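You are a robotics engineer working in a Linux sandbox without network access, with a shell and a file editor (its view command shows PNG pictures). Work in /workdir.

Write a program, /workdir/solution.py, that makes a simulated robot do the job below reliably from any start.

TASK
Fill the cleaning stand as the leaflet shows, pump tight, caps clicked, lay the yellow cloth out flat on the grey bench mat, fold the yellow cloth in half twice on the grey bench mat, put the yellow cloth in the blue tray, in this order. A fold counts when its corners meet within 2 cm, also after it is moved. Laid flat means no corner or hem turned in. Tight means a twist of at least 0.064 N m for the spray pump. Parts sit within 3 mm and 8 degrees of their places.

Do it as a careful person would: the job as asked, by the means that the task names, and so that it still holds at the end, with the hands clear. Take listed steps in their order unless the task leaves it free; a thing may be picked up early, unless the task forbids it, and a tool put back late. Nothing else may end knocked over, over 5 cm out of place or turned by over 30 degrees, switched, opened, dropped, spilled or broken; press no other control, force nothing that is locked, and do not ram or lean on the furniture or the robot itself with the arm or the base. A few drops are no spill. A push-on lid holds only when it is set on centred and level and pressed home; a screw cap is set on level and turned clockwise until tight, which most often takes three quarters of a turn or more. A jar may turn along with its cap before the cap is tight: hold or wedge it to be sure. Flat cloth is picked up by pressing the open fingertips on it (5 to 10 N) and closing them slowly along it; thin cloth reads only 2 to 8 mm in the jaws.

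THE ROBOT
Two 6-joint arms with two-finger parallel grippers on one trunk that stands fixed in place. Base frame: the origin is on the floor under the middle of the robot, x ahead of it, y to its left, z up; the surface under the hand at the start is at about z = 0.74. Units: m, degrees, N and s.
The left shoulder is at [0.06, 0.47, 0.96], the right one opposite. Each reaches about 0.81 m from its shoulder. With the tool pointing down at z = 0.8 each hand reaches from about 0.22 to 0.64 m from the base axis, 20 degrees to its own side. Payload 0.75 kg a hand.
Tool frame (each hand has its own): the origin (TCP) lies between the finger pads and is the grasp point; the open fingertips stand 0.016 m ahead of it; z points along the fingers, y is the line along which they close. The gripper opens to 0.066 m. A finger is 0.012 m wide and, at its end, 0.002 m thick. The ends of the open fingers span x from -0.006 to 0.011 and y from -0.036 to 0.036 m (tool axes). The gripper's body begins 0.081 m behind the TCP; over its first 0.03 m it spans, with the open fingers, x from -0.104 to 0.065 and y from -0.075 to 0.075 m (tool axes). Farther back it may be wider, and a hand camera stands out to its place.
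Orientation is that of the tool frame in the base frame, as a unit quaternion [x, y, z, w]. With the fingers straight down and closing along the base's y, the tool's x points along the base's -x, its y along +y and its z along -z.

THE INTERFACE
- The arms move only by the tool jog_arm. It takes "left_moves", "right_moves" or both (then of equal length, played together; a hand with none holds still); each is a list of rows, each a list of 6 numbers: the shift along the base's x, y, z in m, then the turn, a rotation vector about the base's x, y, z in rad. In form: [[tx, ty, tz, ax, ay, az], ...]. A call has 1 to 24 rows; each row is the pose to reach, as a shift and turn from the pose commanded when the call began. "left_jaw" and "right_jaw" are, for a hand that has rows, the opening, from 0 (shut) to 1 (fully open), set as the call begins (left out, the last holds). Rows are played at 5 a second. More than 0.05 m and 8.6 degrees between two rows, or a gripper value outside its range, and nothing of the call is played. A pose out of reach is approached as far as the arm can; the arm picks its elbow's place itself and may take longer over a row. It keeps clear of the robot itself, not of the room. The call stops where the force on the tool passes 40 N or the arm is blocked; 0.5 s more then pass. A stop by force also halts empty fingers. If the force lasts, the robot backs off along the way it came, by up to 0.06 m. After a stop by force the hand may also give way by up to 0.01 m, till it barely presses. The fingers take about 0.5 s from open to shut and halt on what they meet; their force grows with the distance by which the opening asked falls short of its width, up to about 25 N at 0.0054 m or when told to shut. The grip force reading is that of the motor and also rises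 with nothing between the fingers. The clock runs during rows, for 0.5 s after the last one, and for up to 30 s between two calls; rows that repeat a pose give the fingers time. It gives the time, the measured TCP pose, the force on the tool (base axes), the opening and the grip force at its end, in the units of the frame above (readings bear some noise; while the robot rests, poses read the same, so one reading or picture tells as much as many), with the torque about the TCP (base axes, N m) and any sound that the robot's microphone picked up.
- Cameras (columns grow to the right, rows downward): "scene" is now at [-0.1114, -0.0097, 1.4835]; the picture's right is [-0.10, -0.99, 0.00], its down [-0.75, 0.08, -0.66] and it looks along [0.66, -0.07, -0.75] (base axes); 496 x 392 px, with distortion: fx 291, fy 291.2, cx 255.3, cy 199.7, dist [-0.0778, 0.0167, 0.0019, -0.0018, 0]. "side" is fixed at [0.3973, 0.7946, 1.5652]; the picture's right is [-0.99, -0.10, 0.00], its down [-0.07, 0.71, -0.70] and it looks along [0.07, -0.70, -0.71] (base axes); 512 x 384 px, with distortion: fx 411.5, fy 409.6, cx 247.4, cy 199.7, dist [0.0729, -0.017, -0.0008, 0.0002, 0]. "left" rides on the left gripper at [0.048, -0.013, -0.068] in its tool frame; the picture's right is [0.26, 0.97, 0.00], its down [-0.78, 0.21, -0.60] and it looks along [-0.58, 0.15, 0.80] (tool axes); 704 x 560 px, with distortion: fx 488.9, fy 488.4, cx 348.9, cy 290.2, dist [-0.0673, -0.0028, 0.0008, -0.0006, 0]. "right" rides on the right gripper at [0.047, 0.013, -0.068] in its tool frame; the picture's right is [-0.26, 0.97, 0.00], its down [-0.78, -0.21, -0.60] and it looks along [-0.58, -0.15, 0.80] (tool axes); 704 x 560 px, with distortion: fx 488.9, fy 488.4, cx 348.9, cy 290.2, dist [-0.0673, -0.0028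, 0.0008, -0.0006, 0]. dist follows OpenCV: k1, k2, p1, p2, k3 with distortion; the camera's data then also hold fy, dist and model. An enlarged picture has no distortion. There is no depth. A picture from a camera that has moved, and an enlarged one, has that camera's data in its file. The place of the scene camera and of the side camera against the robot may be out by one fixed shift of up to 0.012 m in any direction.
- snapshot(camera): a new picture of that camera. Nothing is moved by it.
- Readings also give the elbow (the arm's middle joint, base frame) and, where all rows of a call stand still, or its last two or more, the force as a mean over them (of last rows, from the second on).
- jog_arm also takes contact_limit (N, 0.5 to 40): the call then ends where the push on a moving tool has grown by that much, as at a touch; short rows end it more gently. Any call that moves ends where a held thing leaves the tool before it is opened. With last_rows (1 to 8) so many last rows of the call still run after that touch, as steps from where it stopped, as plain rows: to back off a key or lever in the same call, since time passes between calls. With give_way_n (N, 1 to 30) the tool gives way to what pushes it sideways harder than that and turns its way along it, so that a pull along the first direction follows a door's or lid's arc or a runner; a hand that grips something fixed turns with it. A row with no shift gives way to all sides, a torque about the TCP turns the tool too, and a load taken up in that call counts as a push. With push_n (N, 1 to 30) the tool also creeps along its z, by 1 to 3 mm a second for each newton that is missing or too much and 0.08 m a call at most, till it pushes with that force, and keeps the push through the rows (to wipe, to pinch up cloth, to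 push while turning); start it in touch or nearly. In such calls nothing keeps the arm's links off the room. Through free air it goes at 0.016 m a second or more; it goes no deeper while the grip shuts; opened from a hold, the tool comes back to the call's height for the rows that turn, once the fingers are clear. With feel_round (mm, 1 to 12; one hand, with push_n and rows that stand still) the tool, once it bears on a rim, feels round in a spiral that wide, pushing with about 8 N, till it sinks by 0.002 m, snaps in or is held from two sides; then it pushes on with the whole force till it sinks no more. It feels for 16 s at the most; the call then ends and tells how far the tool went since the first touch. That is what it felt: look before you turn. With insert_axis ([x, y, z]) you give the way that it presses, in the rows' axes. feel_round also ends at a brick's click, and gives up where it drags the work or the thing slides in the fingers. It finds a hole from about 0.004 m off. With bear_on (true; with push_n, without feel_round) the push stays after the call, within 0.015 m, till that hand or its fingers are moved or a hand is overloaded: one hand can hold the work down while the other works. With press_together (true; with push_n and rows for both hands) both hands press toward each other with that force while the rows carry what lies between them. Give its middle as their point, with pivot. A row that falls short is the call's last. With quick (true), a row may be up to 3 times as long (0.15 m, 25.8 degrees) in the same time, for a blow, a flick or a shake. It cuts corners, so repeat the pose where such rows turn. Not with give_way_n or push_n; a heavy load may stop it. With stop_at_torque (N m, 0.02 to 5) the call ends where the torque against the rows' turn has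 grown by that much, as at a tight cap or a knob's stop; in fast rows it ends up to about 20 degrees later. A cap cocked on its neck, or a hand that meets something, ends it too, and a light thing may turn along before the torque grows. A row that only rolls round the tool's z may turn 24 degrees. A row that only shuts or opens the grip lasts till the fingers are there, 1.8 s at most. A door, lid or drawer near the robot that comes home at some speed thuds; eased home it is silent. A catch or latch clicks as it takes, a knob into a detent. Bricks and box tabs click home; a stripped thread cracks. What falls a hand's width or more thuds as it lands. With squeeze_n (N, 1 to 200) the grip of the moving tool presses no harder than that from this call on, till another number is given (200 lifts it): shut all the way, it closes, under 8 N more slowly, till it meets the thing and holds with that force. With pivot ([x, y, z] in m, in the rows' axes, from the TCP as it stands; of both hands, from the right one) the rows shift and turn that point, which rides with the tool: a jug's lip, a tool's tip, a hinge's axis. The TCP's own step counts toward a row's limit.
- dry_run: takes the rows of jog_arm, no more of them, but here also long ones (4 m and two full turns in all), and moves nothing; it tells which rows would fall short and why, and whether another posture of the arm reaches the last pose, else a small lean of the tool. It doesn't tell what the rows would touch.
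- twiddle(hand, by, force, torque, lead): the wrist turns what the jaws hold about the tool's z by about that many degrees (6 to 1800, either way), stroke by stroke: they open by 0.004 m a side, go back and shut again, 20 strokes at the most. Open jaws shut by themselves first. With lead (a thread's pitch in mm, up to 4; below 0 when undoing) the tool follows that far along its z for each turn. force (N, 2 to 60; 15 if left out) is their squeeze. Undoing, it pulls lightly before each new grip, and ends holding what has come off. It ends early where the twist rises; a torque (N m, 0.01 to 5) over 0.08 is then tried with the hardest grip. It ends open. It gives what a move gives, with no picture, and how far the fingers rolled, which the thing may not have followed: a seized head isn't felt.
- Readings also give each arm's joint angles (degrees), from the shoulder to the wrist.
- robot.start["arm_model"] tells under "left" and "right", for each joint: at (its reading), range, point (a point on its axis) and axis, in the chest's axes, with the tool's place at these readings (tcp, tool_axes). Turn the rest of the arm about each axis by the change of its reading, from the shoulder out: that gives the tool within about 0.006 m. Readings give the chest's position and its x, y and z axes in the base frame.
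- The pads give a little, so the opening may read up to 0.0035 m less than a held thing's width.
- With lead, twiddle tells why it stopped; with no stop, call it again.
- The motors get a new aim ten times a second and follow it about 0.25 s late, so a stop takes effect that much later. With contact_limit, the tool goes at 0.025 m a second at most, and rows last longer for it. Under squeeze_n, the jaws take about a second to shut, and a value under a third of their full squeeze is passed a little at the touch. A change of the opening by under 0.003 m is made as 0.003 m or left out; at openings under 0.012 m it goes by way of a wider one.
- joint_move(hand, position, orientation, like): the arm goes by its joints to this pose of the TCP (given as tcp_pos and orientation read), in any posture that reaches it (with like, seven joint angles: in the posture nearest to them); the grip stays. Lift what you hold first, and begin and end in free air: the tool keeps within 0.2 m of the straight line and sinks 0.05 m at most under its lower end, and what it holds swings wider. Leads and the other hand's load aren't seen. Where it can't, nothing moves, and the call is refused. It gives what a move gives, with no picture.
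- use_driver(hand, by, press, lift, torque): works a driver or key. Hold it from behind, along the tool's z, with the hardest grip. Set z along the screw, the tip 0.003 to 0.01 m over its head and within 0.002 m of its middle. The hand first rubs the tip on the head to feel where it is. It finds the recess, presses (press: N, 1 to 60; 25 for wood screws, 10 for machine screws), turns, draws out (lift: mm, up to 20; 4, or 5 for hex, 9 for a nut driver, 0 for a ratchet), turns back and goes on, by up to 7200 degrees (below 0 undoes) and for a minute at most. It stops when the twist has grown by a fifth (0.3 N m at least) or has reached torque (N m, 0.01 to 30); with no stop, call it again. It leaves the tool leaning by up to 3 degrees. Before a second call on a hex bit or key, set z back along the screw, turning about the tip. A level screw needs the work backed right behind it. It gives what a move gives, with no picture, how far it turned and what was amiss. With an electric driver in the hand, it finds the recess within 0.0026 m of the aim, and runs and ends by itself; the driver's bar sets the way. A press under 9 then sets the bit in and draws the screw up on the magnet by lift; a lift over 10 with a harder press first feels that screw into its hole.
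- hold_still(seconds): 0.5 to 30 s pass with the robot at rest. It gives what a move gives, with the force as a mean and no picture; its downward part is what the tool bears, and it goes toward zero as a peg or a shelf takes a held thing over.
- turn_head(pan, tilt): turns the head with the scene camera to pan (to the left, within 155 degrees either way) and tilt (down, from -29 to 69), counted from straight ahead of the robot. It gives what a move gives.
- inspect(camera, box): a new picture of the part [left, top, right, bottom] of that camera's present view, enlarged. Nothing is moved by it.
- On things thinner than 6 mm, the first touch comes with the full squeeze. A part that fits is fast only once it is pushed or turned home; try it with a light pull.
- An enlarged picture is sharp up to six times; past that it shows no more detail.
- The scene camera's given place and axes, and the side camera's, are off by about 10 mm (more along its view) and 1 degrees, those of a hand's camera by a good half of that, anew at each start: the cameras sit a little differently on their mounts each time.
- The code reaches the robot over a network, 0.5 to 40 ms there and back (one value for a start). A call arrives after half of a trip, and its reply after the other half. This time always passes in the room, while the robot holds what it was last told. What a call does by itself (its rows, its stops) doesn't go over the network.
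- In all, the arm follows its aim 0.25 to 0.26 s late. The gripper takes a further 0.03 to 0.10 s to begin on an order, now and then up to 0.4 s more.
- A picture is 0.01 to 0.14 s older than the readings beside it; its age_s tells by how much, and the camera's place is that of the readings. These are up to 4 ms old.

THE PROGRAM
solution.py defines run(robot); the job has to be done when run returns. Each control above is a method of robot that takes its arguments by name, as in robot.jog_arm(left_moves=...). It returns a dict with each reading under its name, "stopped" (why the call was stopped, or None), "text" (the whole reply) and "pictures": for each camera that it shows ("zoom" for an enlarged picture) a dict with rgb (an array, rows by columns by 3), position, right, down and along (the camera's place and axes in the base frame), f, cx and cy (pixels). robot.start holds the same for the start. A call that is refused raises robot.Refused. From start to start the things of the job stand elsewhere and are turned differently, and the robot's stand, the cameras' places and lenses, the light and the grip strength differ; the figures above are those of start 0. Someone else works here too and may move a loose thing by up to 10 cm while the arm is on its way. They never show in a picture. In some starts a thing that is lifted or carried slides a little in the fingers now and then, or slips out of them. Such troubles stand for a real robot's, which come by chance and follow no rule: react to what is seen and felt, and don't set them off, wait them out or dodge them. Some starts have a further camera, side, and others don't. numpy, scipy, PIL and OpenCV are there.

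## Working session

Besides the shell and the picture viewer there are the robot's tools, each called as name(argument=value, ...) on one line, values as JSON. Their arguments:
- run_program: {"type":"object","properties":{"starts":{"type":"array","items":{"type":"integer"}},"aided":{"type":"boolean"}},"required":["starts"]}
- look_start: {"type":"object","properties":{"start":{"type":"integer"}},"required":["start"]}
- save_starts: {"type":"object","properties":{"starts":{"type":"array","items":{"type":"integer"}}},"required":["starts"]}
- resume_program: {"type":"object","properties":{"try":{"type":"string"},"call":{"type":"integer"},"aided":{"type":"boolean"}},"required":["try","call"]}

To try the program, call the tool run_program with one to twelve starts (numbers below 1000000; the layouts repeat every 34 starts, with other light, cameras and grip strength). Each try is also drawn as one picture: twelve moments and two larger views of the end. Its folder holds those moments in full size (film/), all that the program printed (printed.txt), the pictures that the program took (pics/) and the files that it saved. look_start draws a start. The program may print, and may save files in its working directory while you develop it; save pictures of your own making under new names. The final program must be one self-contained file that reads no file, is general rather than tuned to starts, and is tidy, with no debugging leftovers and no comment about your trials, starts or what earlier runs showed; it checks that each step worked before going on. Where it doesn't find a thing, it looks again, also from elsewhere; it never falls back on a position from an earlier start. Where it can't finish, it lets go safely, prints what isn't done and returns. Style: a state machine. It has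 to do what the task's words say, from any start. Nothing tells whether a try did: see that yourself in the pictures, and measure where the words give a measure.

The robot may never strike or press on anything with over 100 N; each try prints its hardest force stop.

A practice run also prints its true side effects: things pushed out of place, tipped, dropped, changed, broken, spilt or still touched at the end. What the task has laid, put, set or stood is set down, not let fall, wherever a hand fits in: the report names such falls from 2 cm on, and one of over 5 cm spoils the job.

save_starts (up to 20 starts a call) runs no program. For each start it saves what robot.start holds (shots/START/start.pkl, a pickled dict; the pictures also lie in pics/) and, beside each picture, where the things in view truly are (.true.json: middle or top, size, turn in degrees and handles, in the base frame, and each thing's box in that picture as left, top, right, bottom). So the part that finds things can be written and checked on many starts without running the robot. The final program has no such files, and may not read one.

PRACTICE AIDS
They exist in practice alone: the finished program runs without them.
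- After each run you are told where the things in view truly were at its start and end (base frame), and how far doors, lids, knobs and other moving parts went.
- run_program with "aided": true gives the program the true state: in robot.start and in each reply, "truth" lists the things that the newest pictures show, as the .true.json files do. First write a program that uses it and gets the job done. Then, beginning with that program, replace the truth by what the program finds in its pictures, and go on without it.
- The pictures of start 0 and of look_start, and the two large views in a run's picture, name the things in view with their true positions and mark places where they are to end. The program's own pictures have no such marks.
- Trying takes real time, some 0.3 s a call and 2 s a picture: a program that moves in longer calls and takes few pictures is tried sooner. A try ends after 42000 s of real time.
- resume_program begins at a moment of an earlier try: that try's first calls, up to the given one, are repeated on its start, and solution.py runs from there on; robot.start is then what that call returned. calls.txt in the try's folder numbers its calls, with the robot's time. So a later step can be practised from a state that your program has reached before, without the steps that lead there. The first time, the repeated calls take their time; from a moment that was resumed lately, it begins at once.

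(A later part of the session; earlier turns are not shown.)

```bash
cd /workdir/dev && python3 - <<'E'
from harness import read_log
import numpy as np
np.set_printoptions(precision=1,suppress=True,linewidth=200)
for s,ns in ((127,(73,74,76,141,142,153,154,174,175,186,187,229,230)),(124,(59,60,62,64))):
    L={e['n']:(k,e) for k,e in read_log('/workdir/runs/014_start%d'%s)}
    for n in ns:
        k,e=L[n]; print(s,n,k,np.array(e['left_joint angles']),np.array(e['left_contact_force']),np.array(e['left_tcp_pos'])*1e3,np.array(e['left_wrist_torque'])*10)
E
cat ../parts/p10_kin.py | sed -n 1,66p
```

```text
127 73 jog_arm [37.3 62.3  0.  28.9 -2.8 84.3 51.7] [-16.2  12.9  -0.5] [550.5 108.8 841.5] [-2.1 -1.3 -0.1]
127 74 jog_arm [35.7 57.7  0.  36.8  0.  78.3 -6. ] [-7.1  4.1 -4.8] [555.  114.3 848.3] [-2.8 -2.6  0.5]
127 76 jog_arm [ 34.1  64.1   0.   25.    6.2  85.  -63.5] [-17.4   9.2  -0.1] [557.9 106.3 844.3] [-0.9 -1.5  0.3]
127 141 jog_arm [39.3 55.3  0.  32.3 -2.8 88.7 53.8] [-20.1  15.8  -3.5] [524.8 101.6 895.5] [-2.6 -2.2 -0.5]
# ---------------------------------------------------------------- the arms' build

SHOULDER = {"left": np.array([0.06, 0.47, 0.96]), "right": np.array([0.06, -0.47, 0.96])}
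UPPER_ARM, FOREARM, WRIST_TO_TCP = 0.30585, 0.3, 0.2
ELBOW_CRANK = 11.23 * DEG
JAW_SPAN = 0.066
CAMERA_MOUNT = {
    "left": Pose([0.0476, -0.0126, -0.0685], turn(np.array([-31.15, -23.96, 72.43]) * DEG)),
    "right": Pose([0.0476, 0.0126, -0.0683], turn(np.array([-25.63, -33.39, 100.81]) * DEG)),
}


def chain(hand, q):
    """The elbow, the wrist, the tool's pose and the joints' axes at the joint angles q."""
    waist = rot_z(q[0])
    upper = waist @ rot_y(q[1])
    fore = upper @ rot_y(q[2])
    rolled = fore @ rot_z(q[3])
    tool = rolled @ rot_y(q[4]) @ rot_z(q[5])
    elbow = SHOULDER[hand] + upper[:, 2] * UPPER_ARM
    wrist = elbow + fore[:, 2] * FOREARM
    axes = np.array([UP, waist[:, 1], waist[:, 1], fore[:, 2], rolled[:, 1], tool[:, 2]])
    return elbow, wrist, Pose(wrist + tool[:, 2] * WRIST_TO_TCP, tool), axes


def forward(hand, q):
    return chain(hand, q)[2]


def jacobian(hand, q):
    elbow, wrist, tool, axes = chain(hand, q)
    pivots = np.array([SHOULDER[hand], SHOULDER[hand], elbow, wrist, wrist, wrist])
    return np.r_[np.cross(axes, tool.p - pivots).T, axes.T]


def inverse(hand, pose):
    """Joint angles for a tool pose, elbow up; the arm is straight where it falls short."""
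    to_wrist = pose.p - pose.R[:, 2] * WRIST_TO_TCP - SHOULDER[hand]
    cosine = (to_wrist @ to_wrist - UPPER_ARM ** 2 - FOREARM ** 2) / (2 * UPPER_ARM * FOREARM)
    elbow = np.arccos(min(1.0, max(-1.0, cosine)))
    waist = bearing(to_wrist)
    shoulder = (np.arctan2(np.hypot(*to_wrist[:2]), to_wrist[2])
                - np.arctan2(FOREARM * np.sin(elbow), UPPER_ARM + FOREARM * np.cos(elbow)))
    m = (rot_z(waist) @ rot_y(shoulder + elbow)).T @ pose.R
    return np.array([waist, shoulder, elbow, np.arctan2(m[1, 2], m[0, 2]),
                     np.arccos(min(1.0, max(-1.0, m[2, 2]))), np.arctan2(m[2, 1], -m[2, 0])])


def readings_of(hand, q):
    """The joint angles as the robot counts them."""
    side = -1 if hand == "left" else 1
    return np.array([side * q[0], q[1] - ELBOW_CRANK, 0, q[2] + ELBOW_CRANK, side * q[3], q[4], side * q[5]]) / DEG


def read_joints(hand, reply):
    """The motors' angles, from the joint readings and the tool pose reading together."""
    a = np.array(reply[hand + "_joint angles"]) * DEG
    side = -1 if hand == "left" else 1
    q = np.array([side * a[0], a[1] + ELBOW_CRANK, a[3] - ELBOW_CRANK, side * a[4], a[5], side * a[6]])
    read = Pose(reply[hand + "_tcp_pos"], Rotation.from_quat(reply[hand + "_orientation"]).as_matrix())
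    weights = np.repeat([1 / (0.25 * MM), 1 / (0.06 * DEG)], 3)
    rows = np.r_[jacobian(hand, q) * weights[:, None], np.eye(6) / (0.03 * DEG)]
    misses = np.r_[forward(hand, q).offset_to(read) * weights, np.zeros(6)]
    return q + np.linalg.lstsq(rows, misses, rcond=None)[0]

Traceback (most recent call last):
  File "<stdin>", line 7, in <module>
KeyError: 'left_joint angles'
```

```bash
cd /workdir && for d in runs/014_* runs/013_*; do echo "== $d"; awk '/STATE mount dust blower/{p=1} /STATE judge|STATE choose/{p=0} p' $d/notes.txt | grep -v "STATE\|<" | sed -E 's/([0-9]\.[0-9]{2})[0-9]+/\1/g; s/^\[([0-9]+) [0-9]+s\] +/\1 /; s/ +/ /g' | grep -v "^[0-9]* base" | cut -c1-70 | tr '\n' ';' | cut -c1-1100; echo; done
```

```text
== runs/014_start105
211 sight 0.73 0.92 [ 0.47 -0.68 0.06] [-0.36 1.04 -0.26];211 in hand 0.57 [-1.11 0.59 2.32] 1.14;212 caught [2.26 0.22 1.74];213 in [-0.42 0.31 -4.15];217 mounted dust blower 0.91 [-0.35 0.98 -0.54] 0.15;217 TRUE dust blower ([0.54, 0.12, 0.80], 0, 163.0, [0.74, 0.86]) None;

== runs/014_start107
217 sight 0.61 0.88 [-0.19 -1.23 0.33] [-0.47 0.55 -0.37];217 in hand 0.67 [0.8 0.44 0.62] 0.84;218 caught [-0.03 1.45 -2.56];219 in [-0.68 0.92 -1.33];223 mounted dust blower 0.95 [-0.63 1.26 0.81] 0.22;223 TRUE dust blower ([0.54, 0.17, 0.80], 0, 74.0, [0.74, 0.86]) None;

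== runs/014_start108
239 sight 0.78 0.91 [-0.67 -0.81 0.26] [-0.27 -0.12 -0.23];239 in hand 0.60 [-0.06 0. 0.84] 0.57;240 caught [ 0.42 0.14 -1.7 ];241 in [ 1.16 -0. 0.39];245 mounted dust blower 0.81 [ 0.4 -0.05 2.56] 0.43;245 TRUE dust blower ([0.5, 0.17, 0.80], 0, -14.0, [0.74, 0.86]) None;

== runs/014_start114
239 sight 0.81 0.90 [-1.92 -0.29 -0.11] [ 0.64 -0.37 0.5 ];239 in hand 0.64 [-0.14 -0.18 0.93] 1.36;240 caught [1.69 3.21 2.74];241 in [4.63 5.67 3.9 ];245 mounted dust blower 0.80 [-1.26 -1.13 17.39] 13.47;245 Trouble in mount: the dust blower does not sit right.;260 sight 0.71 0.90 [-1.62 -0. -0.13] [ 0.49 -0.59 0.36];260 in hand 0.44 [-0.12 -0.19 0.7 ] 0.40;261 caught [-1.76 0.23 -2.38];262 in [-0.3 -0.35 -0.41];266 mounted dust blower 0.82 [-0.08 0.74 1.03] 0.36;266 TRUE dust blower ([0.54, 0.22, 0.80], 0, 135.0, [0.74, 0.86]) None;

== runs/014_start116
262 sight 0.83 0.87 [ 0.17 -0.29 0.17] [-0.34 0.25 -0.27];262 in hand 0.77 [ 0.62 -0.21 0.36] 0.73;263 caught [ 0.56 1.87 -4.34];264 in [ 0.94 1.18 -1.4 ];268 mounted dust blower 0.86 [-1.04 -0.2 1.35] 0.21;268 TRUE dust blower ([0.54, 0.12, 0.80], 0, 50.0, [0.74, 0.86]) None;

== runs/014_start124
280 sight 0.71 0.88 [0.45 0.65 0.15] [-0.77 -0.91 -0.74];280 in hand 0.51 [-3.13 -0.25 3.37] 0.85;281 caught [2.89 0.62 6.01];284 sight 0.72 0.85 [0.18 0.82 0.05] [-0.59 -1.15 -0.59];284 in hand 0.61 [ 0.06 -0.41 0.1 ] 0.53;285 caught [0.56 1.3 5.16];288 sight 0.70 0.84 [-0.26 0.87 0.15] [-0.4 -1.18 -0.44];288 in hand 0.62 [ 1.14 -0.16 -1.13] 1.99;289 caught [0.71 2.32 5.11];292 sight 0.72 0.85 [0.09 0.84 0.07] [-0.55 -1.17 -0.57];292 in hand 0.63 [ 0.18 0.52 -0.65] 1.01;293 caught [2.55 1.26 5.58];296 sight 0.62 0.85 [ 0.24 0.85 -0.14] [-0.54 -1.15 -0.56];296 in hand 0.73 [ 0.81 -0.51 -1.37] 2.48;297 caught [1.97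 1.3 5.86];300 sight 0.69 0.86 [0.09 1.09 0.09] [-0.56 -1.42 -0.59];300 in hand 0.78 [ 0.49 -0.06 -0.76] 1.32;301 caught [2.47 0. 5.89];302 Trouble in mount: the dust blower does not go into its place.;320 sight 0.74 0.87 [0.35 0.72 0.15] [-0.73 -0.98 -0.7 ];320 in hand 0.53 [-1.08 0.42 0.75] 0.94;321 caught [1.69 1.62 5.38];324 sight 0.68 0.86 [0.42 0.53 0.08] [-0.73 -0.91 -0.7 ];324 in hand 0.54 [ 0.62 -0.6 -1.33] 2.59;325 caught [0.95 1.84 5.24];328 sight 0.78 0.86 [0.35 

== runs/014_start126
244 sight 0.72 0.91 [ 1.12 -0.09 0.07] [-0.82 0.34 -0.68];244 in hand 0.62 [-1.23 -0.27 1.75] 1.29;245 caught [ 0.05 0.82 -2.88];246 in [ 0.88 1.71 -0.79];250 mounted dust blower 0.94 [-1.22 0.2 0.61] 0.19;250 TRUE dust blower ([0.59, 0.17, 0.80], 0, 131.0, [0.74, 0.86]) None;

== runs/014_start127
351 sight 0.77 0.87 [-0.59 0.11 0.04] [-0.11 -0.8 -0.13];351 in hand 0.61 [-1.24 -1.47 1.54] 1.52;352 caught [3.21 2.17 4.87];353 in [5.15 1.05 0.86];357 mounted dust blower 0.91 [-0.82 0.25 9.1 ] 5.88;357 Trouble in mount: the dust blower does not sit right.;372 sight 0.82 0.87 [-0.37 -0.11 -0.12] [-0.16 -0.55 -0.17];372 in hand 0.55 [-3.66 0.3 10.21] 2.83;373 caught [-0.47 3.66 6. ];376 sight 0.83 0.86 [-0.32 0.13 0.08] [-0.34 -0.82 -0.33];376 in hand 0.57 [ 2.41 -0.03 -1.97] 3.91;377 caught [-0.28 -0.53 -2.07];378 in [-0.24 0.76 -0.44];382 mounted dust blower 0.93 [-0.02 -0.55 0.96] 0.57;382 TRUE dust blower ([0.55, -0.02, 0.80], 0, -38.0, [0.74, 0.86]) Non;

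== runs/013_start1
196 sight 0.81 0.89 [-1.08 -1.36 0.35] [-0.4 0.45 -0.31];196 in hand 0.66 [-1.02 0.74 1.8 ] 0.56;197 caught [-0.79 0.02 -2.68];198 in [-1.15 0.83 -0.63];202 mounted dust blower 0.94 [-1.18 -0.11 1. ] 0.54;202 TRUE dust blower ([0.54, 0.22, 0.80], 0, 134.0, [0.74, 0.86]) None;

== runs/013_start10
276 sight 0.73 0.89 [0.69 0.65 0.14] [-0.81 -0.53 -0.71];276 in hand 0.55 [-1.31 -0.71 -0.4 ] 2.80;277 caught [ 0.22 -2.12 -6.54];278 in [ 0.53 0.9 -0.62];282 mounted dust blower 0.85 [ 0.16 -1.86 -0.09] 0.81;282 TRUE dust blower ([0.54, 0.02, 0.80], 0, 148.0, [0.74, 0.86]) None;

== runs/013_start15
190 sight 0.83 0.86 [0.82 0.57 0.1 ] [-0.8 -0.67 -0.71];190 in hand 0.53 [-15.76 -0.44 -0.55] 20.14;191 caught [ 0.36 -0.11 -1.64];192 in [1.63 0.54 4. ];196 mounted dust blower 0.95 [-0.33 0.52 -0.76] 0.26;196 TRUE dust blower ([0.55, 0.12, 0.80], 0, 52.0, [0.74, 0.86]) None;

== runs/013_start16
229 sight 0.80 0.90 [ 0.28 -0.25 0.04] [-0.49 0.13 -0.4 ];229 in hand 0.77 [ 0.38 -0.27 0.61] 0.46;230 caught [-0.8 -0.32 -2.21];231 in [-0.45 -0.78 0.42];235 mounted dust blower 0.85 [-0.02 -0.63 1.38] 0.53;235 TRUE dust blower ([0.59, 0.12, 0.80], 0, 155.0, [0.74, 0.86]) None;

== runs/013_start25
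251 sight 0.74 0.89 [ 0.16 0.03 -0.26] [-0.36 -0.31 -0.31];251 in hand 0.60 [-1.41 -0.46 1.04] 1.11;252 caught [-0.67 0.21 -3.78];253 in [-0.02 1.01 0.48];257 mounted dust blower 0.94 [-0.55 -0.26 1.06] 0.02;257 TRUE dust blower ([0.55, -0.02, 0.80], 0, -47.0, [0.74, 0.86]) Non;

== runs/013_start38
199 sight 0.86 0.89 [0.91 0.03 0.07] [-0.84 0.03 -0.68];199 in hand 0.66 [-0.82 -0.19 1.33] 0.06;200 caught [-0.48 -0.29 -2.86];201 in [-0.36 -0.39 -0.49];205 mounted dust blower 0.84 [ 0.05 -0.21 1.22] 0.10;205 TRUE dust blower ([0.55, 0.12, 0.80], 0, 64.0, [0.74, 0.86]) None;

== runs/013_start71
210 sight 0.77 0.90 [1.1 0.32 0.07] [-1.06 -0.02 -0.87];210 in hand 0.72 [-0.24 -0.32 0.84] 0.44;211 caught [ 0.3 1.44 -2. ];212 in [ 0.34 0.27 -1.32];216 mounted dust blower 0.86 [-1. -0.09 0.67] 0.20;216 TRUE dust blower ([0.54, 0.12, 0.80], 0, -66.0, [0.74, 0.86]) None;

== runs/013_start8
269 sight 0.80 0.84 [0.18 0.15 0.15] [-0.74 -0.39 -0.63];269 in hand 0.66 [0.12 0.71 0.77] 0.72;270 caught [-1.03 0.14 -4.32];271 in [-0.9 -0.5 -0.32];275 mounted dust blower 0.94 [-0.92 0.49 0.05] 0.18;275 TRUE dust blower ([0.49, 0.07, 0.80], 0, 80.0, [0.74, 0.86]) None;
```

```bash
cd /workdir && cat dev/dv.py && cat parts/p50_shapes.py | sed -n 1,246p
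```

```text
"""offline helpers: views from a run's log"""
import build,pickle,cv2,numpy as np
from harness import read_log
from mont import mont
sol=build.load(); globals().update({k:v for k,v in sol.__dict__.items() if not k.startswith('__')})
class Run:
    def __init__(s,name,cal=None):
        s.dir='/workdir/runs/'+name; s.L=read_log(s.dir); s.cal=Calibration(); s.cal.values=pickle.load(open(cal or s.dir+'/cal.pkl','rb'))
        s.q=[]; q={}; s.T=[]; T={}; s.w=[]; w={}
        for n,e in s.L:
            for h in HANDS:
                if h+'_tcp_pos' in e: q[h]=read_joints(h,e); w[h]=e[h+'_grip_width']
            for t in e.get('truth',[]): T[t['name']]=t
            s.q.append(dict(q)); s.T.append(dict(T)); s.w.append(dict(w))
    def tool(s,n,h): return forward(h,s.q[n][h]+s.cal.offsets(h))
    def view(s,n):
        e=s.L[n][1]; cam=e['args']['camera']; p=dict(list(e['pics'].values())[0]); p['rgb']=np.ascontiguousarray(cv2.imread(s.dir+'/img/%04d.png'%n)[...,::-1])
        bs=given_pose(p) if cam=='scene' else s.q[n][cam]; return View(p,cam,bs,s.cal.camera_pose(cam,bs))
    def shots(s): return [n for n,(name,e) in enumerate(s.L) if name in('snapshot','inspect')]
def draw(im,v,pts,col=(0,0,255),closed=False,k=1):
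    cv2.polylines(im,[np.rint(((v.project(np.asarray(pts))+0.5)*k-0.5)*16).astype(np.int32)],closed,col,1,cv2.LINE_AA,4)
def bgr(v,k=1,g=1):
    im=np.ascontiguousarray((255*(v.rgb[...,::-1]/255)**g).astype(np.uint8)); return im if k==1 else cv2.resize(im,None,fx=k,fy=k,interpolation=cv2.INTER_CUBIC)
def masked(R,n):
    v=R.view(n); P=[]
    for h in HANDS:
        p=arm_pieces(h,R.q[n][h]+R.cal.offsets(h),R.w[n][h]); P+=p[:6] if h==v.camera else p
    hide_pieces(v,P); return v
def dots(im,v,th,col=(0,0,255),k=1,others=()):
    for p in (v.project(th.edges(v,others)[0])+0.5)*k-0.5: cv2.circle(im,tuple(np.rint(p*16).astype(int)),10,col,-1,cv2.LINE_AA,4)

def shape_of(n): return PARTS[n].shape if n in PARTS else FIXTURES[n][0] if n in FIXTURES else POST if n=='post' else LEAFLET
def restored(f):
    b=Bench(None); d=pickle.load(open(f,'rb')); b.things={n:Thing(shape_of(n),Pose(*v)) for n,v in d['things'].items()}; b.mounted=d['mounted']; b.mat=d['mat']; b.heap=d['heap']; return b
# ---------------------------------------------------------------- shapes and their edges

def ring(centre, radius, spacing):
    """Points and tangents of a level circle."""
    a = np.linspace(0, 2 * np.pi, max(14, int(2 * np.pi * radius / spacing)), endpoint=False)
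    out = np.c_[np.cos(a), np.sin(a), 0 * a]
    return centre + radius * out, np.cross(UP, out)


def line(start, end, spacing):
    count = max(1, int(round(length(end - start) / spacing)))
    return start + np.outer((np.arange(count) + 0.5) / count, end - start), np.tile(unit(end - start), (count, 1))


def joined(curves):
    return tuple(np.concatenate(part) for part in zip(*curves))


class Turned:
    """A round thing, given in mm as (radius, height) from foot to top, with circles marked on it."""

    def __init__(self, profile, marks=(), spacing=2.0):
        profile = np.array(profile, float) * MM
        self.profile = np.r_[[[0, profile[0, 1]]], profile, [[0, profile[-1, 1]]]]
        self.marks = np.reshape(marks, (-1, 2)) * MM
        self.spacing = spacing * MM
        self.radius, self.height = profile.max(0)
        steps = unit(np.diff(self.profile, axis=0))
        self.normals = np.c_[steps[:, 1], -steps[:, 0]]

    def radius_at(self, z):
        r, heights = self.profile[1:-1].T
        return np.interp(z, heights + 1e-7 * np.arange(len(r)), r, left=-1, right=-1)

    def skin(self):
        heights = np.linspace(1e-4, self.height - 1e-4, int(self.height / 0.012) + 2)
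        return np.concatenate([ring(UP * z, self.radius_at(z), 1)[0] for z in heights])

    def distance(self, points):
        """Roughly how far points, in the thing's own axes, lie outside it."""
        r, z = np.hypot(points[..., 0], points[..., 1]), points[..., 2]
        rough = np.hypot(np.maximum(r - self.radius, 0), z - np.clip(z, 0, self.height))
        near = rough < 0.025
        if near.any():
            flat, start, step = np.c_[r[near], z[near]][:, None], self.profile[:-1], np.diff(self.profile, axis=0)
            share = np.clip(((flat - start) * step).sum(-1) / (step * step).sum(-1), 0, 1)
            outside = np.where(r[near] < self.radius_at(z[near]), -1, 1)
            rough[near] = length(flat - start - share[..., None] * step).min(-1) * outside
        return rough

    def hides(self, points, eye):
        """Which points lie behind the thing as seen from the eye."""
        rays = unit(eye - points)
        middle = np.einsum("ij,ij->i", [0, 0, self.height / 2] - points, rays)
        steps = np.linspace(-1, 1, 60) * np.hypot(self.height / 2, self.radius) + middle[:, None]
        probe = points[:, None] + rays[:, None] * np.maximum(steps, 0.001)[..., None]
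        return (np.hypot(probe[..., 0], probe[..., 1]) < self.radius_at(probe[..., 2]) - 0.25 * MM).any(1)

    def edges(self, eye):
        """Points and tangents of the outline and the creases that show from the eye."""
        curves, reach = [], np.hypot(eye[0], eye[1])

        def facing(points, k):
            return np.einsum("ij,ij->i", unit(points * [1, 1, 0]) * self.normals[k, 0] + UP * self.normals[k, 1],
                             eye - points) > 0

        for k, ((r0, z0), (r1, z1), (out, up)) in enumerate(zip(self.profile, self.profile[1:], self.normals)):
            if abs(out * r0 - up * (eye[2] - z0)) < out * reach:
                side = np.arccos((out * r0 - up * (eye[2] - z0)) / (out * reach))
                for way in (heading(bearing(eye) + side), heading(bearing(eye) - side)):
                    curves.append(line(way * r0 + UP * z0, way * r1 + UP * z1, self.spacing))
            if k:
                points, tangents = ring(UP * z0, r0, self.spacing)
                below, above = facing(points, k - 1), facing(points, k)
                shown = below | above if self.normals[k - 1] @ self.normals[k] < 0.5 else below ^ above
                curves.append((points[shown], tangents[shown]))
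        points, tangents = joined(curves + [ring(UP * z, r, self.spacing) for r, z in self.marks])
        shown = ~self.hides(points, eye)
        return points[shown], tangents[shown]


class Slab:
    """A box with rounded upright corners that stands on its origin, with chamfered holes in its top; in mm."""

    CHAMFER = 1.0 * MM

    def __init__(self, size, corner, holes=(), spacing=3.0):
        self.size, self.corner, self.spacing = np.array(size, float) * MM, corner * MM, spacing * MM
        self.holes = np.reshape(holes, (-1, 3)) * MM
        self.radius, self.height = length(self.size[:2]) / 2, self.size[2]

    def distance(self, points):
        beyond = np.abs(points - UP * self.height / 2) - self.size / 2
        return length(np.maximum(beyond, 0)) + np.minimum(beyond.max(-1), 0)

    def hides(self, points, eye):
        rays = eye - points + 1e-9
        ends = (np.array([-1, 1])[:, None, None] * (self.size / 2 - MM) + UP * self.height / 2 - points) / rays
        return np.maximum(ends.min(0).max(1), 0) < np.minimum(ends.max(0).min(1), 1)

    def edges(self, eye):
        curves = []
        for x, y, radius in self.holes:
            points, tangents = ring([x, y, self.height - self.CHAMFER], radius, self.spacing / 2)
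            lip = (np.cross(tangents, UP) + UP) * self.CHAMFER
            behind_lip = np.einsum("ij,ij->i", eye - points, np.cross(tangents, lip)) > 0
            curves.append((points + lip * behind_lip[:, None], tangents))
        for k in range(4):
            out, along = heading(k * np.pi / 2), heading((k + 1) * np.pi / 2)
            middle, half = out * self.size / 2, along * (self.size / 2 - self.corner)
            for z in (self.height, 0) if (eye - middle) @ out > 0 else (self.height,):
                curves.append(line(middle - half + UP * z, middle + half + UP * z, self.spacing))
        return joined(curves)


class Tray(Slab):
    """A slab of which only the rim is in the way."""

    def distance(self, points):
        from_wall = np.abs(np.abs(points[..., :2]).max(-1) - self.size[0] / 2 + 0.003) - 0.003
        return np.hypot(np.maximum(from_wall, 0), np.maximum(points[..., 2] - self.height, 0))


class Thing:
    """A shape at a pose."""

    def __init__(self, shape, pose):
        self.shape, self.pose = shape, pose

    def point(self, height):
        return self.pose.world(UP * height)

    def distance(self, points):
        return self.shape.distance(self.pose.local(points))

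    def edges(self, view, others=()):
        """The points of its edges that this view shows, and the edges' normals in the picture."""
        points, tangents = self.shape.edges(self.pose.local(view.pose.p))
        points, tangents = self.pose.world(points), tangents @ self.pose.R.T
        pixels = view.project(points)
        shown = view.shows(pixels, 4)
        shown[shown] = ~self.covered(points[shown], view, others)
        along = unit(view.project(points + tangents * 0.1 * MM) - pixels)
        return points[shown], along[shown, ::-1] * [1, -1]

    def covered(self, points, view, others):
        """Which of these points of it the other things hide."""
        covered = np.zeros(len(points), bool)
        for other in others:
            if other is not self and len(points) and other.in_line_with(self, view.pose.p):
                covered |= other.shape.hides(other.pose.local(points), other.pose.local(view.pose.p))
        return covered

    def in_line_with(self, other, eye):
        spans = [(thing.point(thing.shape.height / 2) - eye, np.hypot(thing.shape.radius, thing.shape.height / 2))
                 for thing in (self, other)]
        return angle_between(spans[0][0], spans[1][0]) < sum(size / length(way) for way, size in spans)


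def gradients(view, blur):
    """The picture's slopes along its columns and rows, in units of its own grain."""
    if ("slopes", blur) not in view.cache:
        tone = cv2.GaussianBlur(np.sqrt(view.rgb.astype(np.float32) + 12), (0, 0), blur)
        slopes = [cv2.Sobel(tone, cv2.CV_32F, *order, ksize=1) for order in ((1, 0), (0, 1))]
        grain = 2.5 * np.median(length(slopes[0][::5, ::5])) + 0.25 / blur
        view.cache["slopes", blur] = [(slope / grain) for slope in slopes]
    return view.cache["slopes", blur]


def edge_strength(view, pixels, normals, blur):
    """How clearly an edge with the given normal runs through each pixel; pixels are (points, tries, 2)."""
    dx, dy = (sample(slope, pixels) for slope in gradients(view, blur))
    nx, ny = normals[:, 0, None, None], normals[:, 1, None, None]
    return np.maximum(length(dx * nx + dy * ny) - 0.7 * length(dx * ny - dy * nx), 0)


def twists(shifts=(), turns=(), about=np.zeros(3)):
    """The ways a thing may have moved, each of one standard error; about is taken from its origin."""
    return np.array([np.r_[shift, 0, 0, 0] for shift in shifts] + [np.r_[np.cross(about, w), w] for w in turns])


def twisted(pose, twist):
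    return Pose(pose.p + twist[:3], turn(twist[3:]) @ pose.R)


def take_best(thing, views, tries, others=(), coarse=1.0 * MM):
    """Give the thing that one of these twists at which its edges show best; returns how well they do."""
    total, count = np.zeros(len(tries)), 8
    for view in views:
        points, normals = thing.edges(view, others)
        if len(points) > 5:
            points, normals = (part[::1 + len(points) // 130] for part in (points, normals))
            blur = 1.0 if coarse < 1.6 * view.pixel_size(thing.pose.p) else 2.5
            turns = Rotation.from_rotvec(tries[:, 3:]).as_matrix()
            moved = np.einsum("tij,nj->nti", turns, points - thing.pose.p) + thing.pose.p + tries[:, :3]
            total += np.tanh(edge_strength(view, view.project(moved), normals, blur) / 2).sum(0)
            count += len(points)
    thing.pose = twisted(thing.pose, tries[total.argmax()])
    return total.max() / count


def fit_edges(thing, views, freedom, others=(), reaches=(3, 1.8, 1.2, 0.9)):
    """Move the thing within its freedom till its edges lie on those in the views.

    Returns the share of its edges that the views bear out.
    """
    start, amounts = thing.pose, np.zeros(len(freedom))
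    for reach in np.array(reaches) * MM:
        rows, misses, weights, borne = [np.zeros((0, len(freedom)))], [[]], [[]], 0
        for view in views:
            points, normals = thing.edges(view, others)
            if len(points) < 6:
                continue
            size, pixels = view.pixel_size(points.mean(0)), view.project(points)
            steps = np.linspace(-1, 1, 21) * max(reach / size, 2.5)
            strength = edge_strength(view, pixels[:, None] + steps[:, None] * normals[:, None], normals, 1.0)
            left, here, right = strength[:, :-2], strength[:, 1:-1], strength[:, 2:]
            peaks = np.where((here >= left) & (here >= right), here, 0)
            pick = np.arange(len(points)), (np.sqrt(peaks) * (1 - 0.6 * (steps[1:-1] / steps[-1]) ** 2)).argmax(1)
            shift = 0.5 * (right - left)[pick] / np.maximum((2 * here - left - right)[pick], 1e-6)
            found = (steps[1:-1][pick[1]] + np.clip(shift, -0.5, 0.5) * (steps[1] - steps[0])) * size
            moves = freedom[:, None, :3] + np.cross(freedom[:, None, 3:], points - thing.pose.p)
            rows.append(np.einsum("knc,nc->nk", view.project(points + moves * 1e-3) - pixels, normals) * size / 1e-3)
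            misses.append(found)
            weights.append(np.tanh(peaks[pick] / 2) ** 2 / (0.4 * MM + 1.5 * size) ** 2)
            borne += np.sum((peaks[pick] > 0.8) & (np.abs(found) < 0.45 * MM + 0.7 * size))
        rows, misses, weights = np.concatenate(rows), np.concatenate(misses), np.concatenate(weights)
        step = np.zeros(len(freedom))
        for _ in range(5):
            weighted = rows.T * weights / (1 + ((misses - rows @ step) / (reach / 3)) ** 2)
            step = np.linalg.solve(weighted @ rows + np.eye(len(freedom)), weighted @ misses - amounts)
        amounts += step
        thing.pose = twisted(start, amounts @ freedom)
    return borne / (len(misses) + 8)


def grid_of(*axes):
    """All sums of one twist from each list."""
    return np.array([sum(choice) for choice in itertools.product(*axes)])


def level_search(reach, step):
    steps = np.arange(-reach, reach + step / 2, step)[:, None]
    return grid_of(steps * np.eye(6)[0], steps * np.eye(6)[1])
```

```bash
cd /workdir/dev && cat > t_ins.py <<'E'
import sys,glob
from dv import *
def show(run,name,n):
    R=Run(run); f=[x for x in sorted(glob.glob(R.dir+'/state/*.pkl')) if int(x[-8:-4])<n][-1]; b=restored(f)
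    out=[]
    for m in (n-1,n):
        v=masked(R,m); seat=seat_of(name,b.things[MOUNTS[name][0]]); c=v.project((seat.p+UP*(entry_of(name)+0.035))[None])[0]
        im=bgr(v,1,0.7); dots(im,v,b.things[MOUNTS[name][0]],(0,255,0))
        if v.camera!='scene':
            pass
        cv2.imwrite('/workdir/out/i%d.png'%len(ALL),im); ALL.append('/workdir/out/i%d.png'%len(ALL))
ALL=[]
for a in sys.argv[2:]:
    r,n=a.split(':'); show(r,sys.argv[1],int(n))
import subprocess; subprocess.run(['python3','mont.py','/workdir/out/m.png','2','700']+ALL)
E
python3 t_ins.py "dust blower" 014_start124:284 014_start114:239
```

```text
(no output)
```

View /workdir/out/m.png

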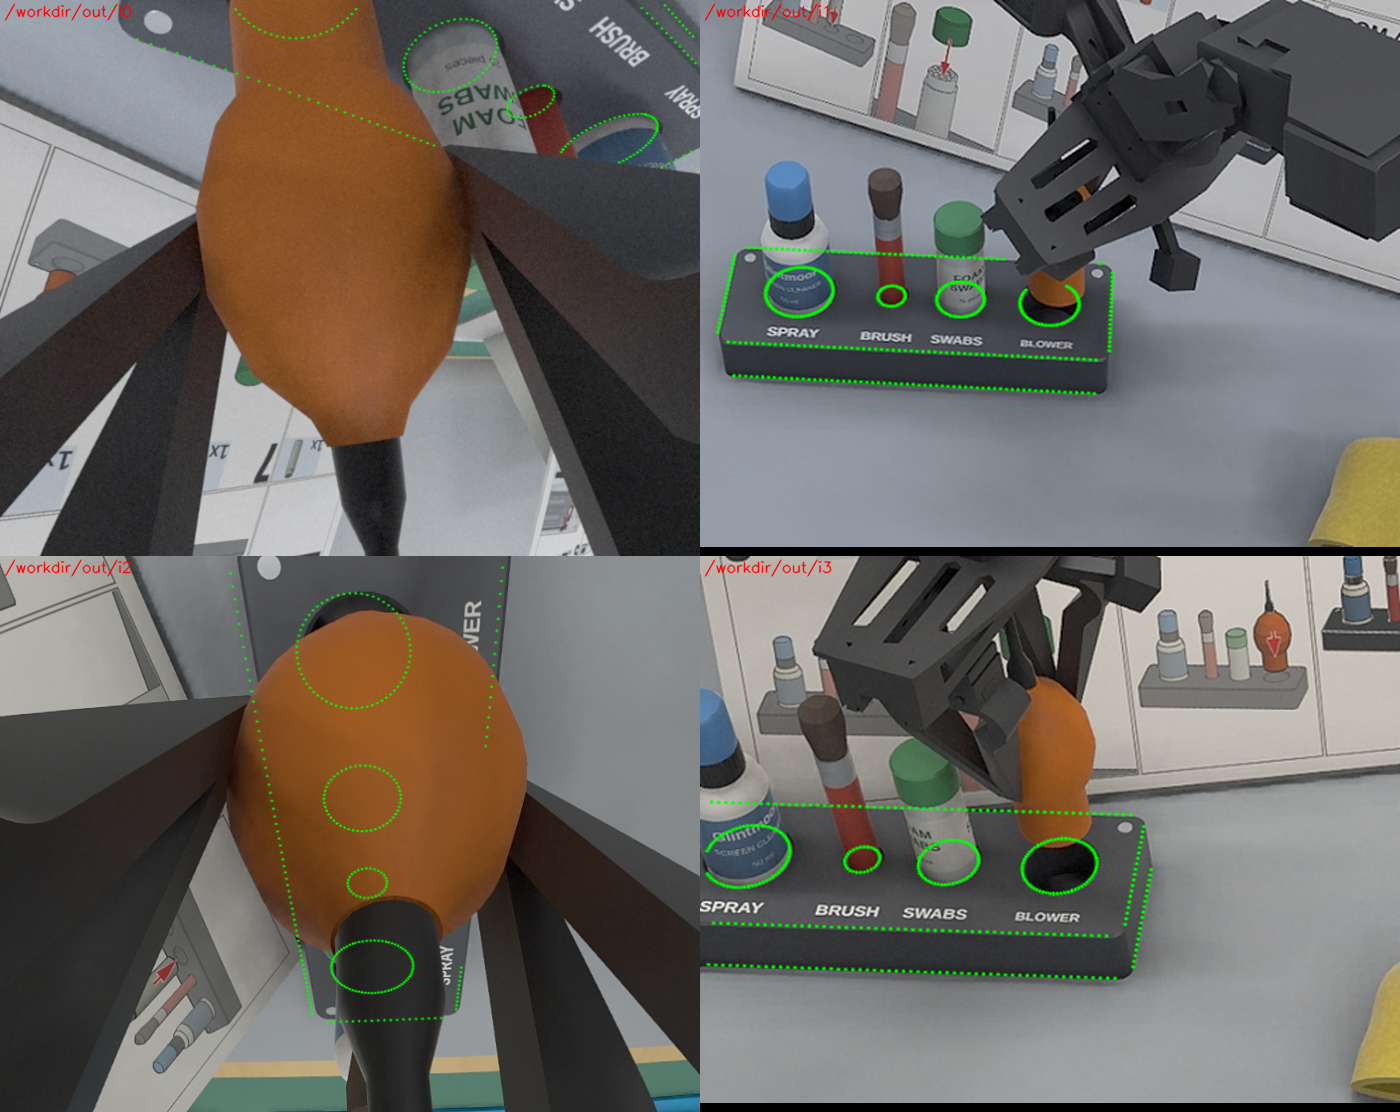

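```bash
cd /workdir/dev && cat > t_caught.py <<'E'
import sys,re,glob,collections
T=collections.defaultdict(list)
for pat in sys.argv[1:]:
  for d in sorted(glob.glob('/workdir/runs/%s_*'%pat)):
    name=None; cur=''
    for l in open(d+'/notes.txt'):
        nums=lambda: [float(x) for x in re.findall(r'-?\d+\.?\d*(?:e[-+]\d+)?',l.split('[')[2].split(']')[0])]
        if 'STATE' in l:
            if cur: T[name].append(cur); cur=''
            name=l.split(None,4)[4].strip() if 'STATE mount' in l else None
        elif name and '  caught' in l: cur+='%+.0f'%nums()[2]
        elif name and '  in [' in l: cur+='/%.0f'%nums()[2]
        elif name and '  mounted' in l: cur+=':%.0f,%.0f°'%(nums()[2],float(l.split()[-1]))
        elif name and 'Trouble' in l: cur+='!'
for n,v in T.items(): print(n,' '.join(v),'\n')
E
python3 t_caught.py 013 014; grep -n "dust blower" ../runs/014_start124/notes.txt | tail -5 | cut -c1-160; grep -B12 -A3 "click green\|TRUE green" ../runs/014_start126/notes.txt | grep -v "STATE ch" | tail -24 | cut -c1-150
```

```text
spray bottle -1/1:2,0° -2/1:2,0° -2/1:1,0° -2/1:2,0° -2/1:2,0° -2/1:2,0° -3/1:2,1° -2/-0:1,0° -2/-0:1,1° -3/2:2,0° -2/2:3,1° -1/-1:1,1° -2/1:2,0° -2/0:2,0° -3/1:2,0° -1/2:1,1° 

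spray pump -1/-2:-1,0° -3/0:0,0° -1/-0:-0,0° -3/-0:-0,0° -3/4:4,2° -1/-0:0,0° -2/3:-2,0° -2/-1:-1,2° -1/1:-3,1° -1/-1:-0,0° -3/3:-1,1° -3/3:-2,1° -3/-2:0,1° -3/2:4,2° -2/2:-0,1° -3/3:-0,0° -3/3:2,2° 

blue cap -1/1:1,0° -3/2:2,0° -2/2:1,0° -2/0:2,0° -2/2:2,0° -1/2:2,0° -3/2:1,0° -2/2:1,0° -1/2:1,1° -2/-1:-1,0° -2/2:2,0° -2/-1:-0,0° -3/2:2,0° -6/3:2,0° 

dust brush +7-1/0:-0,0° -5/1:1,1° -1/1:0,0° -1/1:2,1° -5/1:1,0° -2/1:0,1° -3/-0:-0,1° -4/1:-2,0° +8-2/1:0,0° -2/2:0,0° -2/2:0,1° -2/1:0,0° -2/1:1,0° -3/0:0,0° -4/1:0,0° +8-4/1:1,0° 

swab tube -2/-1:-1,0° -4/-1:-2,0° -1/0:-2,1° -3/1:-0,0° +6-1/0:-0,0° -2/-1:-1,0° -2/-1:-2,1° +6-0/-1:-1,0° +4/10+3/12+6+9+15+15! -1/-0:-1,0° +7+6-2/1:-0,0° -2/-1:-1,1° -0/0:-0,0° -1/-1:-2,1° -1/-0:-1,0° -5/-1:0,0° 

green cap +1/1:1,0° +1/1:1,1° +0/0:1,1° +1/2:2,0° +1/2:1,2° +1/1:1,0° +0/1:1,1° +0/1:1,0° +1/1:2,1° +2/2:2,1° +1/1:1,1° +1/1:2,0° +0/0:2,1° +9+1/1:1,1° +2/3:-0,1° 

dust blower -3/-1:1,1° -7/-1:-0,1° -2/4:-1,0° -2/0:1,1° -4/0:1,0° -3/-0:1,0° -2/-1:1,0° -4/-0:0,0° +2/-4:-1,0° -3/-1:1,0° -2/0:3,0° +3/4:17,13°! -2/-0:1,0° -4/-1:1,0° +6+5+5+6+6+6! +5+5+6-3/2:0,1° -3/-1:1,0° +5/1:9,6°! +6-2/-0:1,1° 

365:[464 647s] STATE fold dust blower
385:[491 680s] STATE judge_cloth dust blower
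388:[494 684s] STATE fold dust blower
407:[516 709s] STATE judge_cloth dust blower
409:[516 709s] STATE finish dust blower
[205 268s]   caught [1.35 0.08 0.88]
[206 268s]   in [ 1.66 -0.22  1.14]
[210 271s]   mounted green cap 0.8181818181818182 [0.61 0.   0.99] 0.846485441681061
[210 271s]   TRUE green cap ([0.599, 0.223, 0.82], 0, 47.0, [0.812, 0.828]) ([0.599, 0.223, 0.783], 0, 15.0, [0.745, 0.82])
[210 271s] STATE click green cap
[213 276s]   press 9 [0.12 1.49 2.05] [-8.3  4.5 -2.3]
[214 277s]   press 15 [-0.48  1.74  2.15] [-15.7   6.4  -1.5]
[215 278s]   press 21 [0.22 1.74 1.61] [0.9 0.3 2.6]
[216 279s]   press 27 [-0.31  2.32  0.47] [-6.3  2.4  5.1]
[217 280s]   press 33 [-0.6   2.58 -0.04] [11.8 -5.  14.5]
[218 281s]   press 39 [-0.82  2.85 -0.46] [16.2 -7.2 17.9]
[223 285s]   mounted green cap 0.896414342629482 [-0.37 -0.19  1.35] 0.5516665653561882
[223 285s]   TRUE green cap ([0.599, 0.223, 0.82], 0, 47.0, [0.812, 0.828]) ([0.599, 0.223, 0.783], 0, 15.0, [0.745, 0.82])
[223 285s] STATE click green cap
[226 290s]   press 9 [0.62 0.71 5.17] [-8.1  4.1 -1.5]
[227 291s]   press 15 [-0.94  1.34  0.18] [ 9.1 -4.4  1.6]
[228 292s]   press 21 [-0.75  1.23 -0.27] [16.6 -7.1  8.3]
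[229 293s]   press 27 [-0.24  1.82 -0.05] [ 2.2 -1.8  6.7]
[230 294s]   press 33 [-0.49  1.78 -0.12] [ 2.9 -1.4 10.7]
[231 295s]   press 39 [-0.51  1.73 -0.41] [ 4.5 -2.3 13.6]
[236 298s]   mounted green cap 0.49603174603174605 [-0.15  0.09  0.79] 1.07469346463817
[236 298s]   TRUE green cap ([0.599, 0.223, 0.82], 0, 45.0, [0.812, 0.828]) ([0.599, 0.223, 0.783], 0, 15.0, [0.745, 0.82])
[236 298s] STATE fetch dust blower
[238 302s]   hover dust blower 0.919047619047619 [-0.39  0.49  0.24]
```

```bash
cd /workdir/dev && cat replay.py | head -50; cat mock.py | head -70; cat ../parts/p20_body.py | sed -n 30,80p; cat ../parts/p60_see.py | sed -n 120,192p
```

```text
"""a robot that gives back the replies of a logged run, in order"""
from dv import *
class Replay:
    class Refused(Exception): pass
    def __init__(s,name):
        s.dir='/workdir/runs/'+name; s.L=read_log(s.dir); s.n=0; s.start=s.reply(0)
    def reply(s,n):
        e=dict(s.L[n][1]); e['pictures']={}
        for c,p in e['pics'].items():
            p=dict(p); im=cv2.imread(s.dir+'/img/%04d.png'%n) if n else np.zeros((560,704,3) if c in HANDS else (392,496,3),np.uint8)
            p['rgb']=np.ascontiguousarray(im[...,::-1]); e['pictures'][c]=p
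        return e
    def __getattr__(s,name):
        def f(**k):
            s.n+=1; assert s.L[s.n][0]==name,(s.n,s.L[s.n][0],name); return s.reply(s.n)
        return f
"""kinematic mock robot with a drawn cloth, to catch slips of the pen in the cloth code"""
from t_plan import *
import sys
class Mock:
    class Refused(Exception): pass
    def __init__(s):
        L=read_log('/workdir/runs/013_start1'); s.pics={c:dict(p) for c,p in L[0][1]['pics'].items()}
        s.pics['scene']=[dict(e['pics']['scene']) for n,e in L if n=='snapshot' and 'scene' in e['pics']][0]
        s.size={'scene':(496,392),'left':(704,560),'right':(704,560)}
        s.cmd=dict(PARKED); s.w=dict.fromkeys(HANDS,0.066); s.poly=None; s.t=0; s.n=0; s.truth={}; s.cal=Calibration()
        s.start=s.reply(); s.start['pictures']={c:s.pic(c) for c in s.size}
    def q(s,h):
        q=inverse(h,s.cmd[h]); return q+Arm.give(type('A',(),{'hand':h}),q)[0]
    def reply(s,**k):
        r=dict(stopped=None,text='',pictures={},t=s.t); s.n+=1
        for h in HANDS:
            q=s.q(h); P=forward(h,q); sd=-1 if h=='left' else 1
            r.update({h+'_tcp_pos':P.p,h+'_orientation':Rotation.from_matrix(P.R).as_quat(),h+'_grip_width':s.w[h],h+'_contact_force':[0,0,0],h+'_wrist_torque':[0,0,0],
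              h+'_joint angles':np.array([sd*q[0],q[1]-ELBOW_CRANK,0,q[2]+ELBOW_CRANK,sd*q[3],q[4],sd*q[5]])/DEG})
        r.update(k); return r
    def pic(s,c,box=None):
        p=dict(s.pics[c]); W,H=s.size[c]
        if box:
            k=W/(box[2]-box[0]); p.update(f=p['f']*k,fy=p['f']*k,cx=(p['cx']-box[0])*k,cy=(p['cy']-box[1])*k,dist=np.zeros(5))
        p['rgb']=np.full((H,W,3),128,np.uint8); bs=given_pose(p) if c=='scene' else s.q(c); v=View(p,c,bs,s.cal.camera_pose(c,bs))
        if s.poly is not None:
            pts=np.concatenate([np.linspace(a,b,40) for a,b in zip(s.poly,np.roll(s.poly,-1,0))]); pts=pts[v.pose.local(pts)[:,2]>0.02]
            if len(pts)>2: cv2.fillPoly(p['rgb'],[np.rint(np.clip(v.project(pts),-3000,3000)).astype(np.int32)],(220,190,60))
        return p
    def snapshot(s,camera): return s.reply(pictures={camera:s.pic(camera)})
    def inspect(s,camera,box): return s.reply(pictures={'zoom':s.pic(camera,box)})
    def joint_move(s,hand,position,orientation): s.cmd[hand]=Pose(position,Rotation.from_quat(orientation).as_matrix()); s.t+=2; return s.reply()
    def jog_arm(s,**k):
        for h in HANDS:
            if h+'_moves' in k:
                M=np.array(k[h+'_moves']); P=s.cmd[h]; n=len(M); assert n<=24
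                ps=[P]+[Pose(P.p+m[:3],turn(m[3:])@P.R) for m in M]
                for a,b in zip(ps,ps[1:]): d=a.offset_to(b); assert length(d[:3])<0.05 and length(d[3:])<8.6*DEG
                s.cmd[h]=ps[-1]
                if h+'_jaw' in k: s.w[h]=max(0.004,k[h+'_jaw']*0.066)
        s.t+=n/5+0.5; return s.reply()
if __name__=='__main__':
    np.set_printoptions(precision=1,suppress=True,linewidth=200)
    s=int(sys.argv[1]); M=Mock(); J=Job(M); b,tr=layout(s)
    for n in MOUNTS: b.things[n].pose=seat_of(n,b.things[MOUNTS[n][0]])
    J.bench.things,J.bench.mat=b.things,b.mat; F=J.folder; pl=F.work_place()+UP*0.004; X,Y=AHEAD,LEFT
    sol.note=lambda *a:print('%.0f'%M.t,*a) if len(sys.argv)>2 or a[0][:7] in('  SHAPE','  ACTIO','  FOLD','STATE','Trouble') else 0
    def rect(x0,x1,y0,y1): M.poly=np.array([pl+X*x0+Y*y1,pl+X*x0+Y*y0,pl+X*x1+Y*y0,pl+X*x1+Y*y1])
    def probe(tag,*a):
        if tag=='taken' and J.folds_made==1: rect(0.04,0.185,-.15,.15)
        if tag=='taken' and J.folds_made==2: rect(0.04,0.185,-.04,.1)
        if tag=='laid': rect(0,.297,-.148,.148)
        if tag=='stack down': M.poly=M.poly-M.poly.mean(0)+tr+UP*0.02
    sol.probe=probe; rect(0.05,0.2,-.14,.14)
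    st=J.judge_cloth; k=0
    while st and k<12: print(st.__name__,'%.0f'%M.t,M.n,'cpu %.1f'%time.process_time()); st=st(); k+=1
FINGER_SKIN = np.concatenate([skin(piece, 0.007 + 0.002 * k) for k, piece in enumerate(finger_pieces(0.002))])


def finger_skin(width):
    return FINGER_SKIN + np.outer(np.sign(FINGER_SKIN[:, 1]), [0, width / 2 - 0.001, 0])


def link_piece(start, end, radius):
    first, second = across(unit(end - start))
    return np.array([p + radius * (a * first + b * second) for p in (start, end) for a in (-1, 1) for b in (-1, 1)])


FOREARM_SKIN = skin(link_piece(np.zeros(3), UP * FOREARM, 0.034), 0.05)


def arm_pieces(hand, q, width):
    """The fingers, the gripper's body, the forearm and the upper arm, in base axes."""
    elbow, wrist, tool, _ = chain(hand, q)
    return ([tool.world(piece) for piece in finger_pieces(width) + body_pieces()]
            + [link_piece(elbow, wrist, 0.036), link_piece(SHOULDER[hand], elbow, 0.05)])


def arm_skin(hand, pose, width):
    """Points on the fingers, then on the gripper's body and the forearm, with the tool at this pose."""
    elbow, wrist, _, _ = chain(hand, inverse(hand, pose))
    return np.r_[pose.world(np.r_[finger_skin(width), BODY_SKIN]), Pose(wrist, frame_along(elbow - wrist)).world(FOREARM_SKIN)]


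def hide_pieces(view, pieces):
    """Mark the pixels that these convex pieces cover."""
    cover = np.zeros(view.hidden.shape, np.uint8)
    for piece in pieces:
        local = view.pose.local(skin(piece, 0.03))
        local = local[unit(local)[:, 2] > 0.25]
        if len(local) > 2:
            cv2.fillConvexPoly(cover, cv2.convexHull(np.rint(view.project(view.pose.world(local))).astype(np.int32)), 1)
    view.hidden = cv2.dilate(cover, np.ones((5, 5), np.uint8)) > 0


def within_reach(hand, pose, bend=16 * DEG):
    """Whether the joints can take the tool there, with some room to their limits."""
    q = inverse(hand, pose)
    return (q[1] < 79 * DEG and bend < q[2] < 136 * DEG and abs(q[3]) < 150 * DEG
            and 10 * DEG < q[4] < 120 * DEG and abs(q[5]) < 166 * DEG)


def fingertip_drop(R, width):
    """How far the fingertips reach below the TCP."""
    return -(np.concatenate(finger_pieces(width)[:2]) @ R[2]).min()



def is_lying(thing):
    return abs(thing.pose.R[2, 2]) < 0.7


def yaw_search(thing, reach, step):
    return twists(turns=np.outer(np.arange(-reach, reach + step / 2, step), UP),
                  about=thing.pose.R[:, 2] * thing.shape.height * 0.7)


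def best_heading(thing, pivot, views, others):
    """The lying thing, turned about the pivot and shifted a little to where its edges show best."""
    def trial(yaw):
        choice = Thing(thing.shape, Pose(pivot, rot_z(yaw)) * thing.pose.shifted(-pivot))
        tries = grid_of(yaw_search(choice, 8 * DEG, 4 * DEG), level_search(10 * MM, 2.5 * MM))
        return take_best(choice, views, tries, others, 2 * MM), choice

    choices = [choice for _, choice in sorted(map(trial, np.arange(0, 360, 20) * DEG), key=lambda pair: -pair[0])[:4]]
    return max(choices, key=lambda choice: home_in(choice, views, others, 3 * MM))


def sharpest(views, point, count):
    """The views that show the point, the sharpest first."""
    showing = [view for view in views if view.shows(view.project(point[None]), 10)[0]]
    return sorted(showing, key=lambda view: view.pixel_size(point))[:count]


def search(shape, rest, views, allowed, others=(), count=3):
    """The best match for a resting thing on the allowed cells, as (colour score, share of edges, thing)."""
    found = []
    for score, pose in likely_poses(rest, views, allowed, count):
        if not found or score > 0.5 * found[0][0]:
            thing = Thing(shape, pose)
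            near = sharpest(views, thing.point(shape.height / 2), 5)
            if is_lying(thing):
                thing = best_heading(thing, (pose * rest.pose.inverse()).p, near[:4], others)
            found.append((score, home_in(thing, near, others, 14 * MM if isinstance(shape, Slab) else 6 * MM), thing))
    return max(found, key=lambda match: match[0] * match[1], default=(0, 0, None))


def find_mat(views):
    """The cells of the grey mat, with what stands on it."""
    grey = (votes(views, CELLS, 0, 0, "grey") > 0.5).astype(np.uint8)
    _, labels, stats, _ = cv2.connectedComponentsWithStats(cv2.morphologyEx(grey, cv2.MORPH_OPEN, np.ones((5, 5))))
    if len(stats) < 2:
        raise Trouble("the grey mat is not in sight")
    cells = np.argwhere(labels == 1 + stats[1:, cv2.CC_STAT_AREA].argmax())
    near = cells[cells[:, 0] < cells[:, 0].min() + 0.25 / CELL]
    mat = np.zeros(grey.shape, bool)
    mat[int(np.percentile(near[:, 0], 0.6)):, near[:, 1].min():int(np.percentile(near[:, 1], 99.8)) + 1] = True
    return mat


def find_leaflet(landmarks, stand, mat, view):
    """The leaflet behind the stand: on the plane of most landmarks there, where the view shows print."""
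    points = landmarks[(landmarks[:, 2] > TABLE + 0.03) & (length((landmarks - stand)[:, :2]) < 0.4)] - stand

    def support(plane):
        return np.sum(np.abs(points @ heading(plane[0]) - points[:, 2] * np.tan(LEAFLET_LEAN) - plane[1]) < 0.003)

    yaw, depth = max(itertools.product(np.arange(-30, 31) * DEG, np.arange(0.03, 0.26, 0.003)), key=support)
    R = rot_z(yaw) @ rot_y(LEAFLET_LEAN - np.pi / 2)
    middle = stand + heading(yaw) * depth + R @ (LEAFLET.size * [0.5, 0, -1])
    sides = np.arange(-0.5, 0.35, 0.003)
    sheet = middle + sides[:, None, None] * R[:, 1] + np.arange(-0.1, 0.08, 0.003)[:, None] * R[:, 0]
    busy = np.tanh(sample(length(np.concatenate(gradients(view, 1.0), 2)), view.project(sheet)) / 3).mean(1)
    busy[sheet[:, 0, 1] > CELLS[mat][:, 1].max() + 0.02] = 0
    side = sides[ndimage.uniform_filter1d(busy, int(LEAFLET.size[1] / 0.003), mode="constant").argmax()]
    leaflet = Thing(LEAFLET, Pose(middle + side * R[:, 1], R))
    take_best(leaflet, [view], twists(np.outer(np.arange(-0.04, 0.02, 0.002), R[:, 1])))
    return leaflet
```

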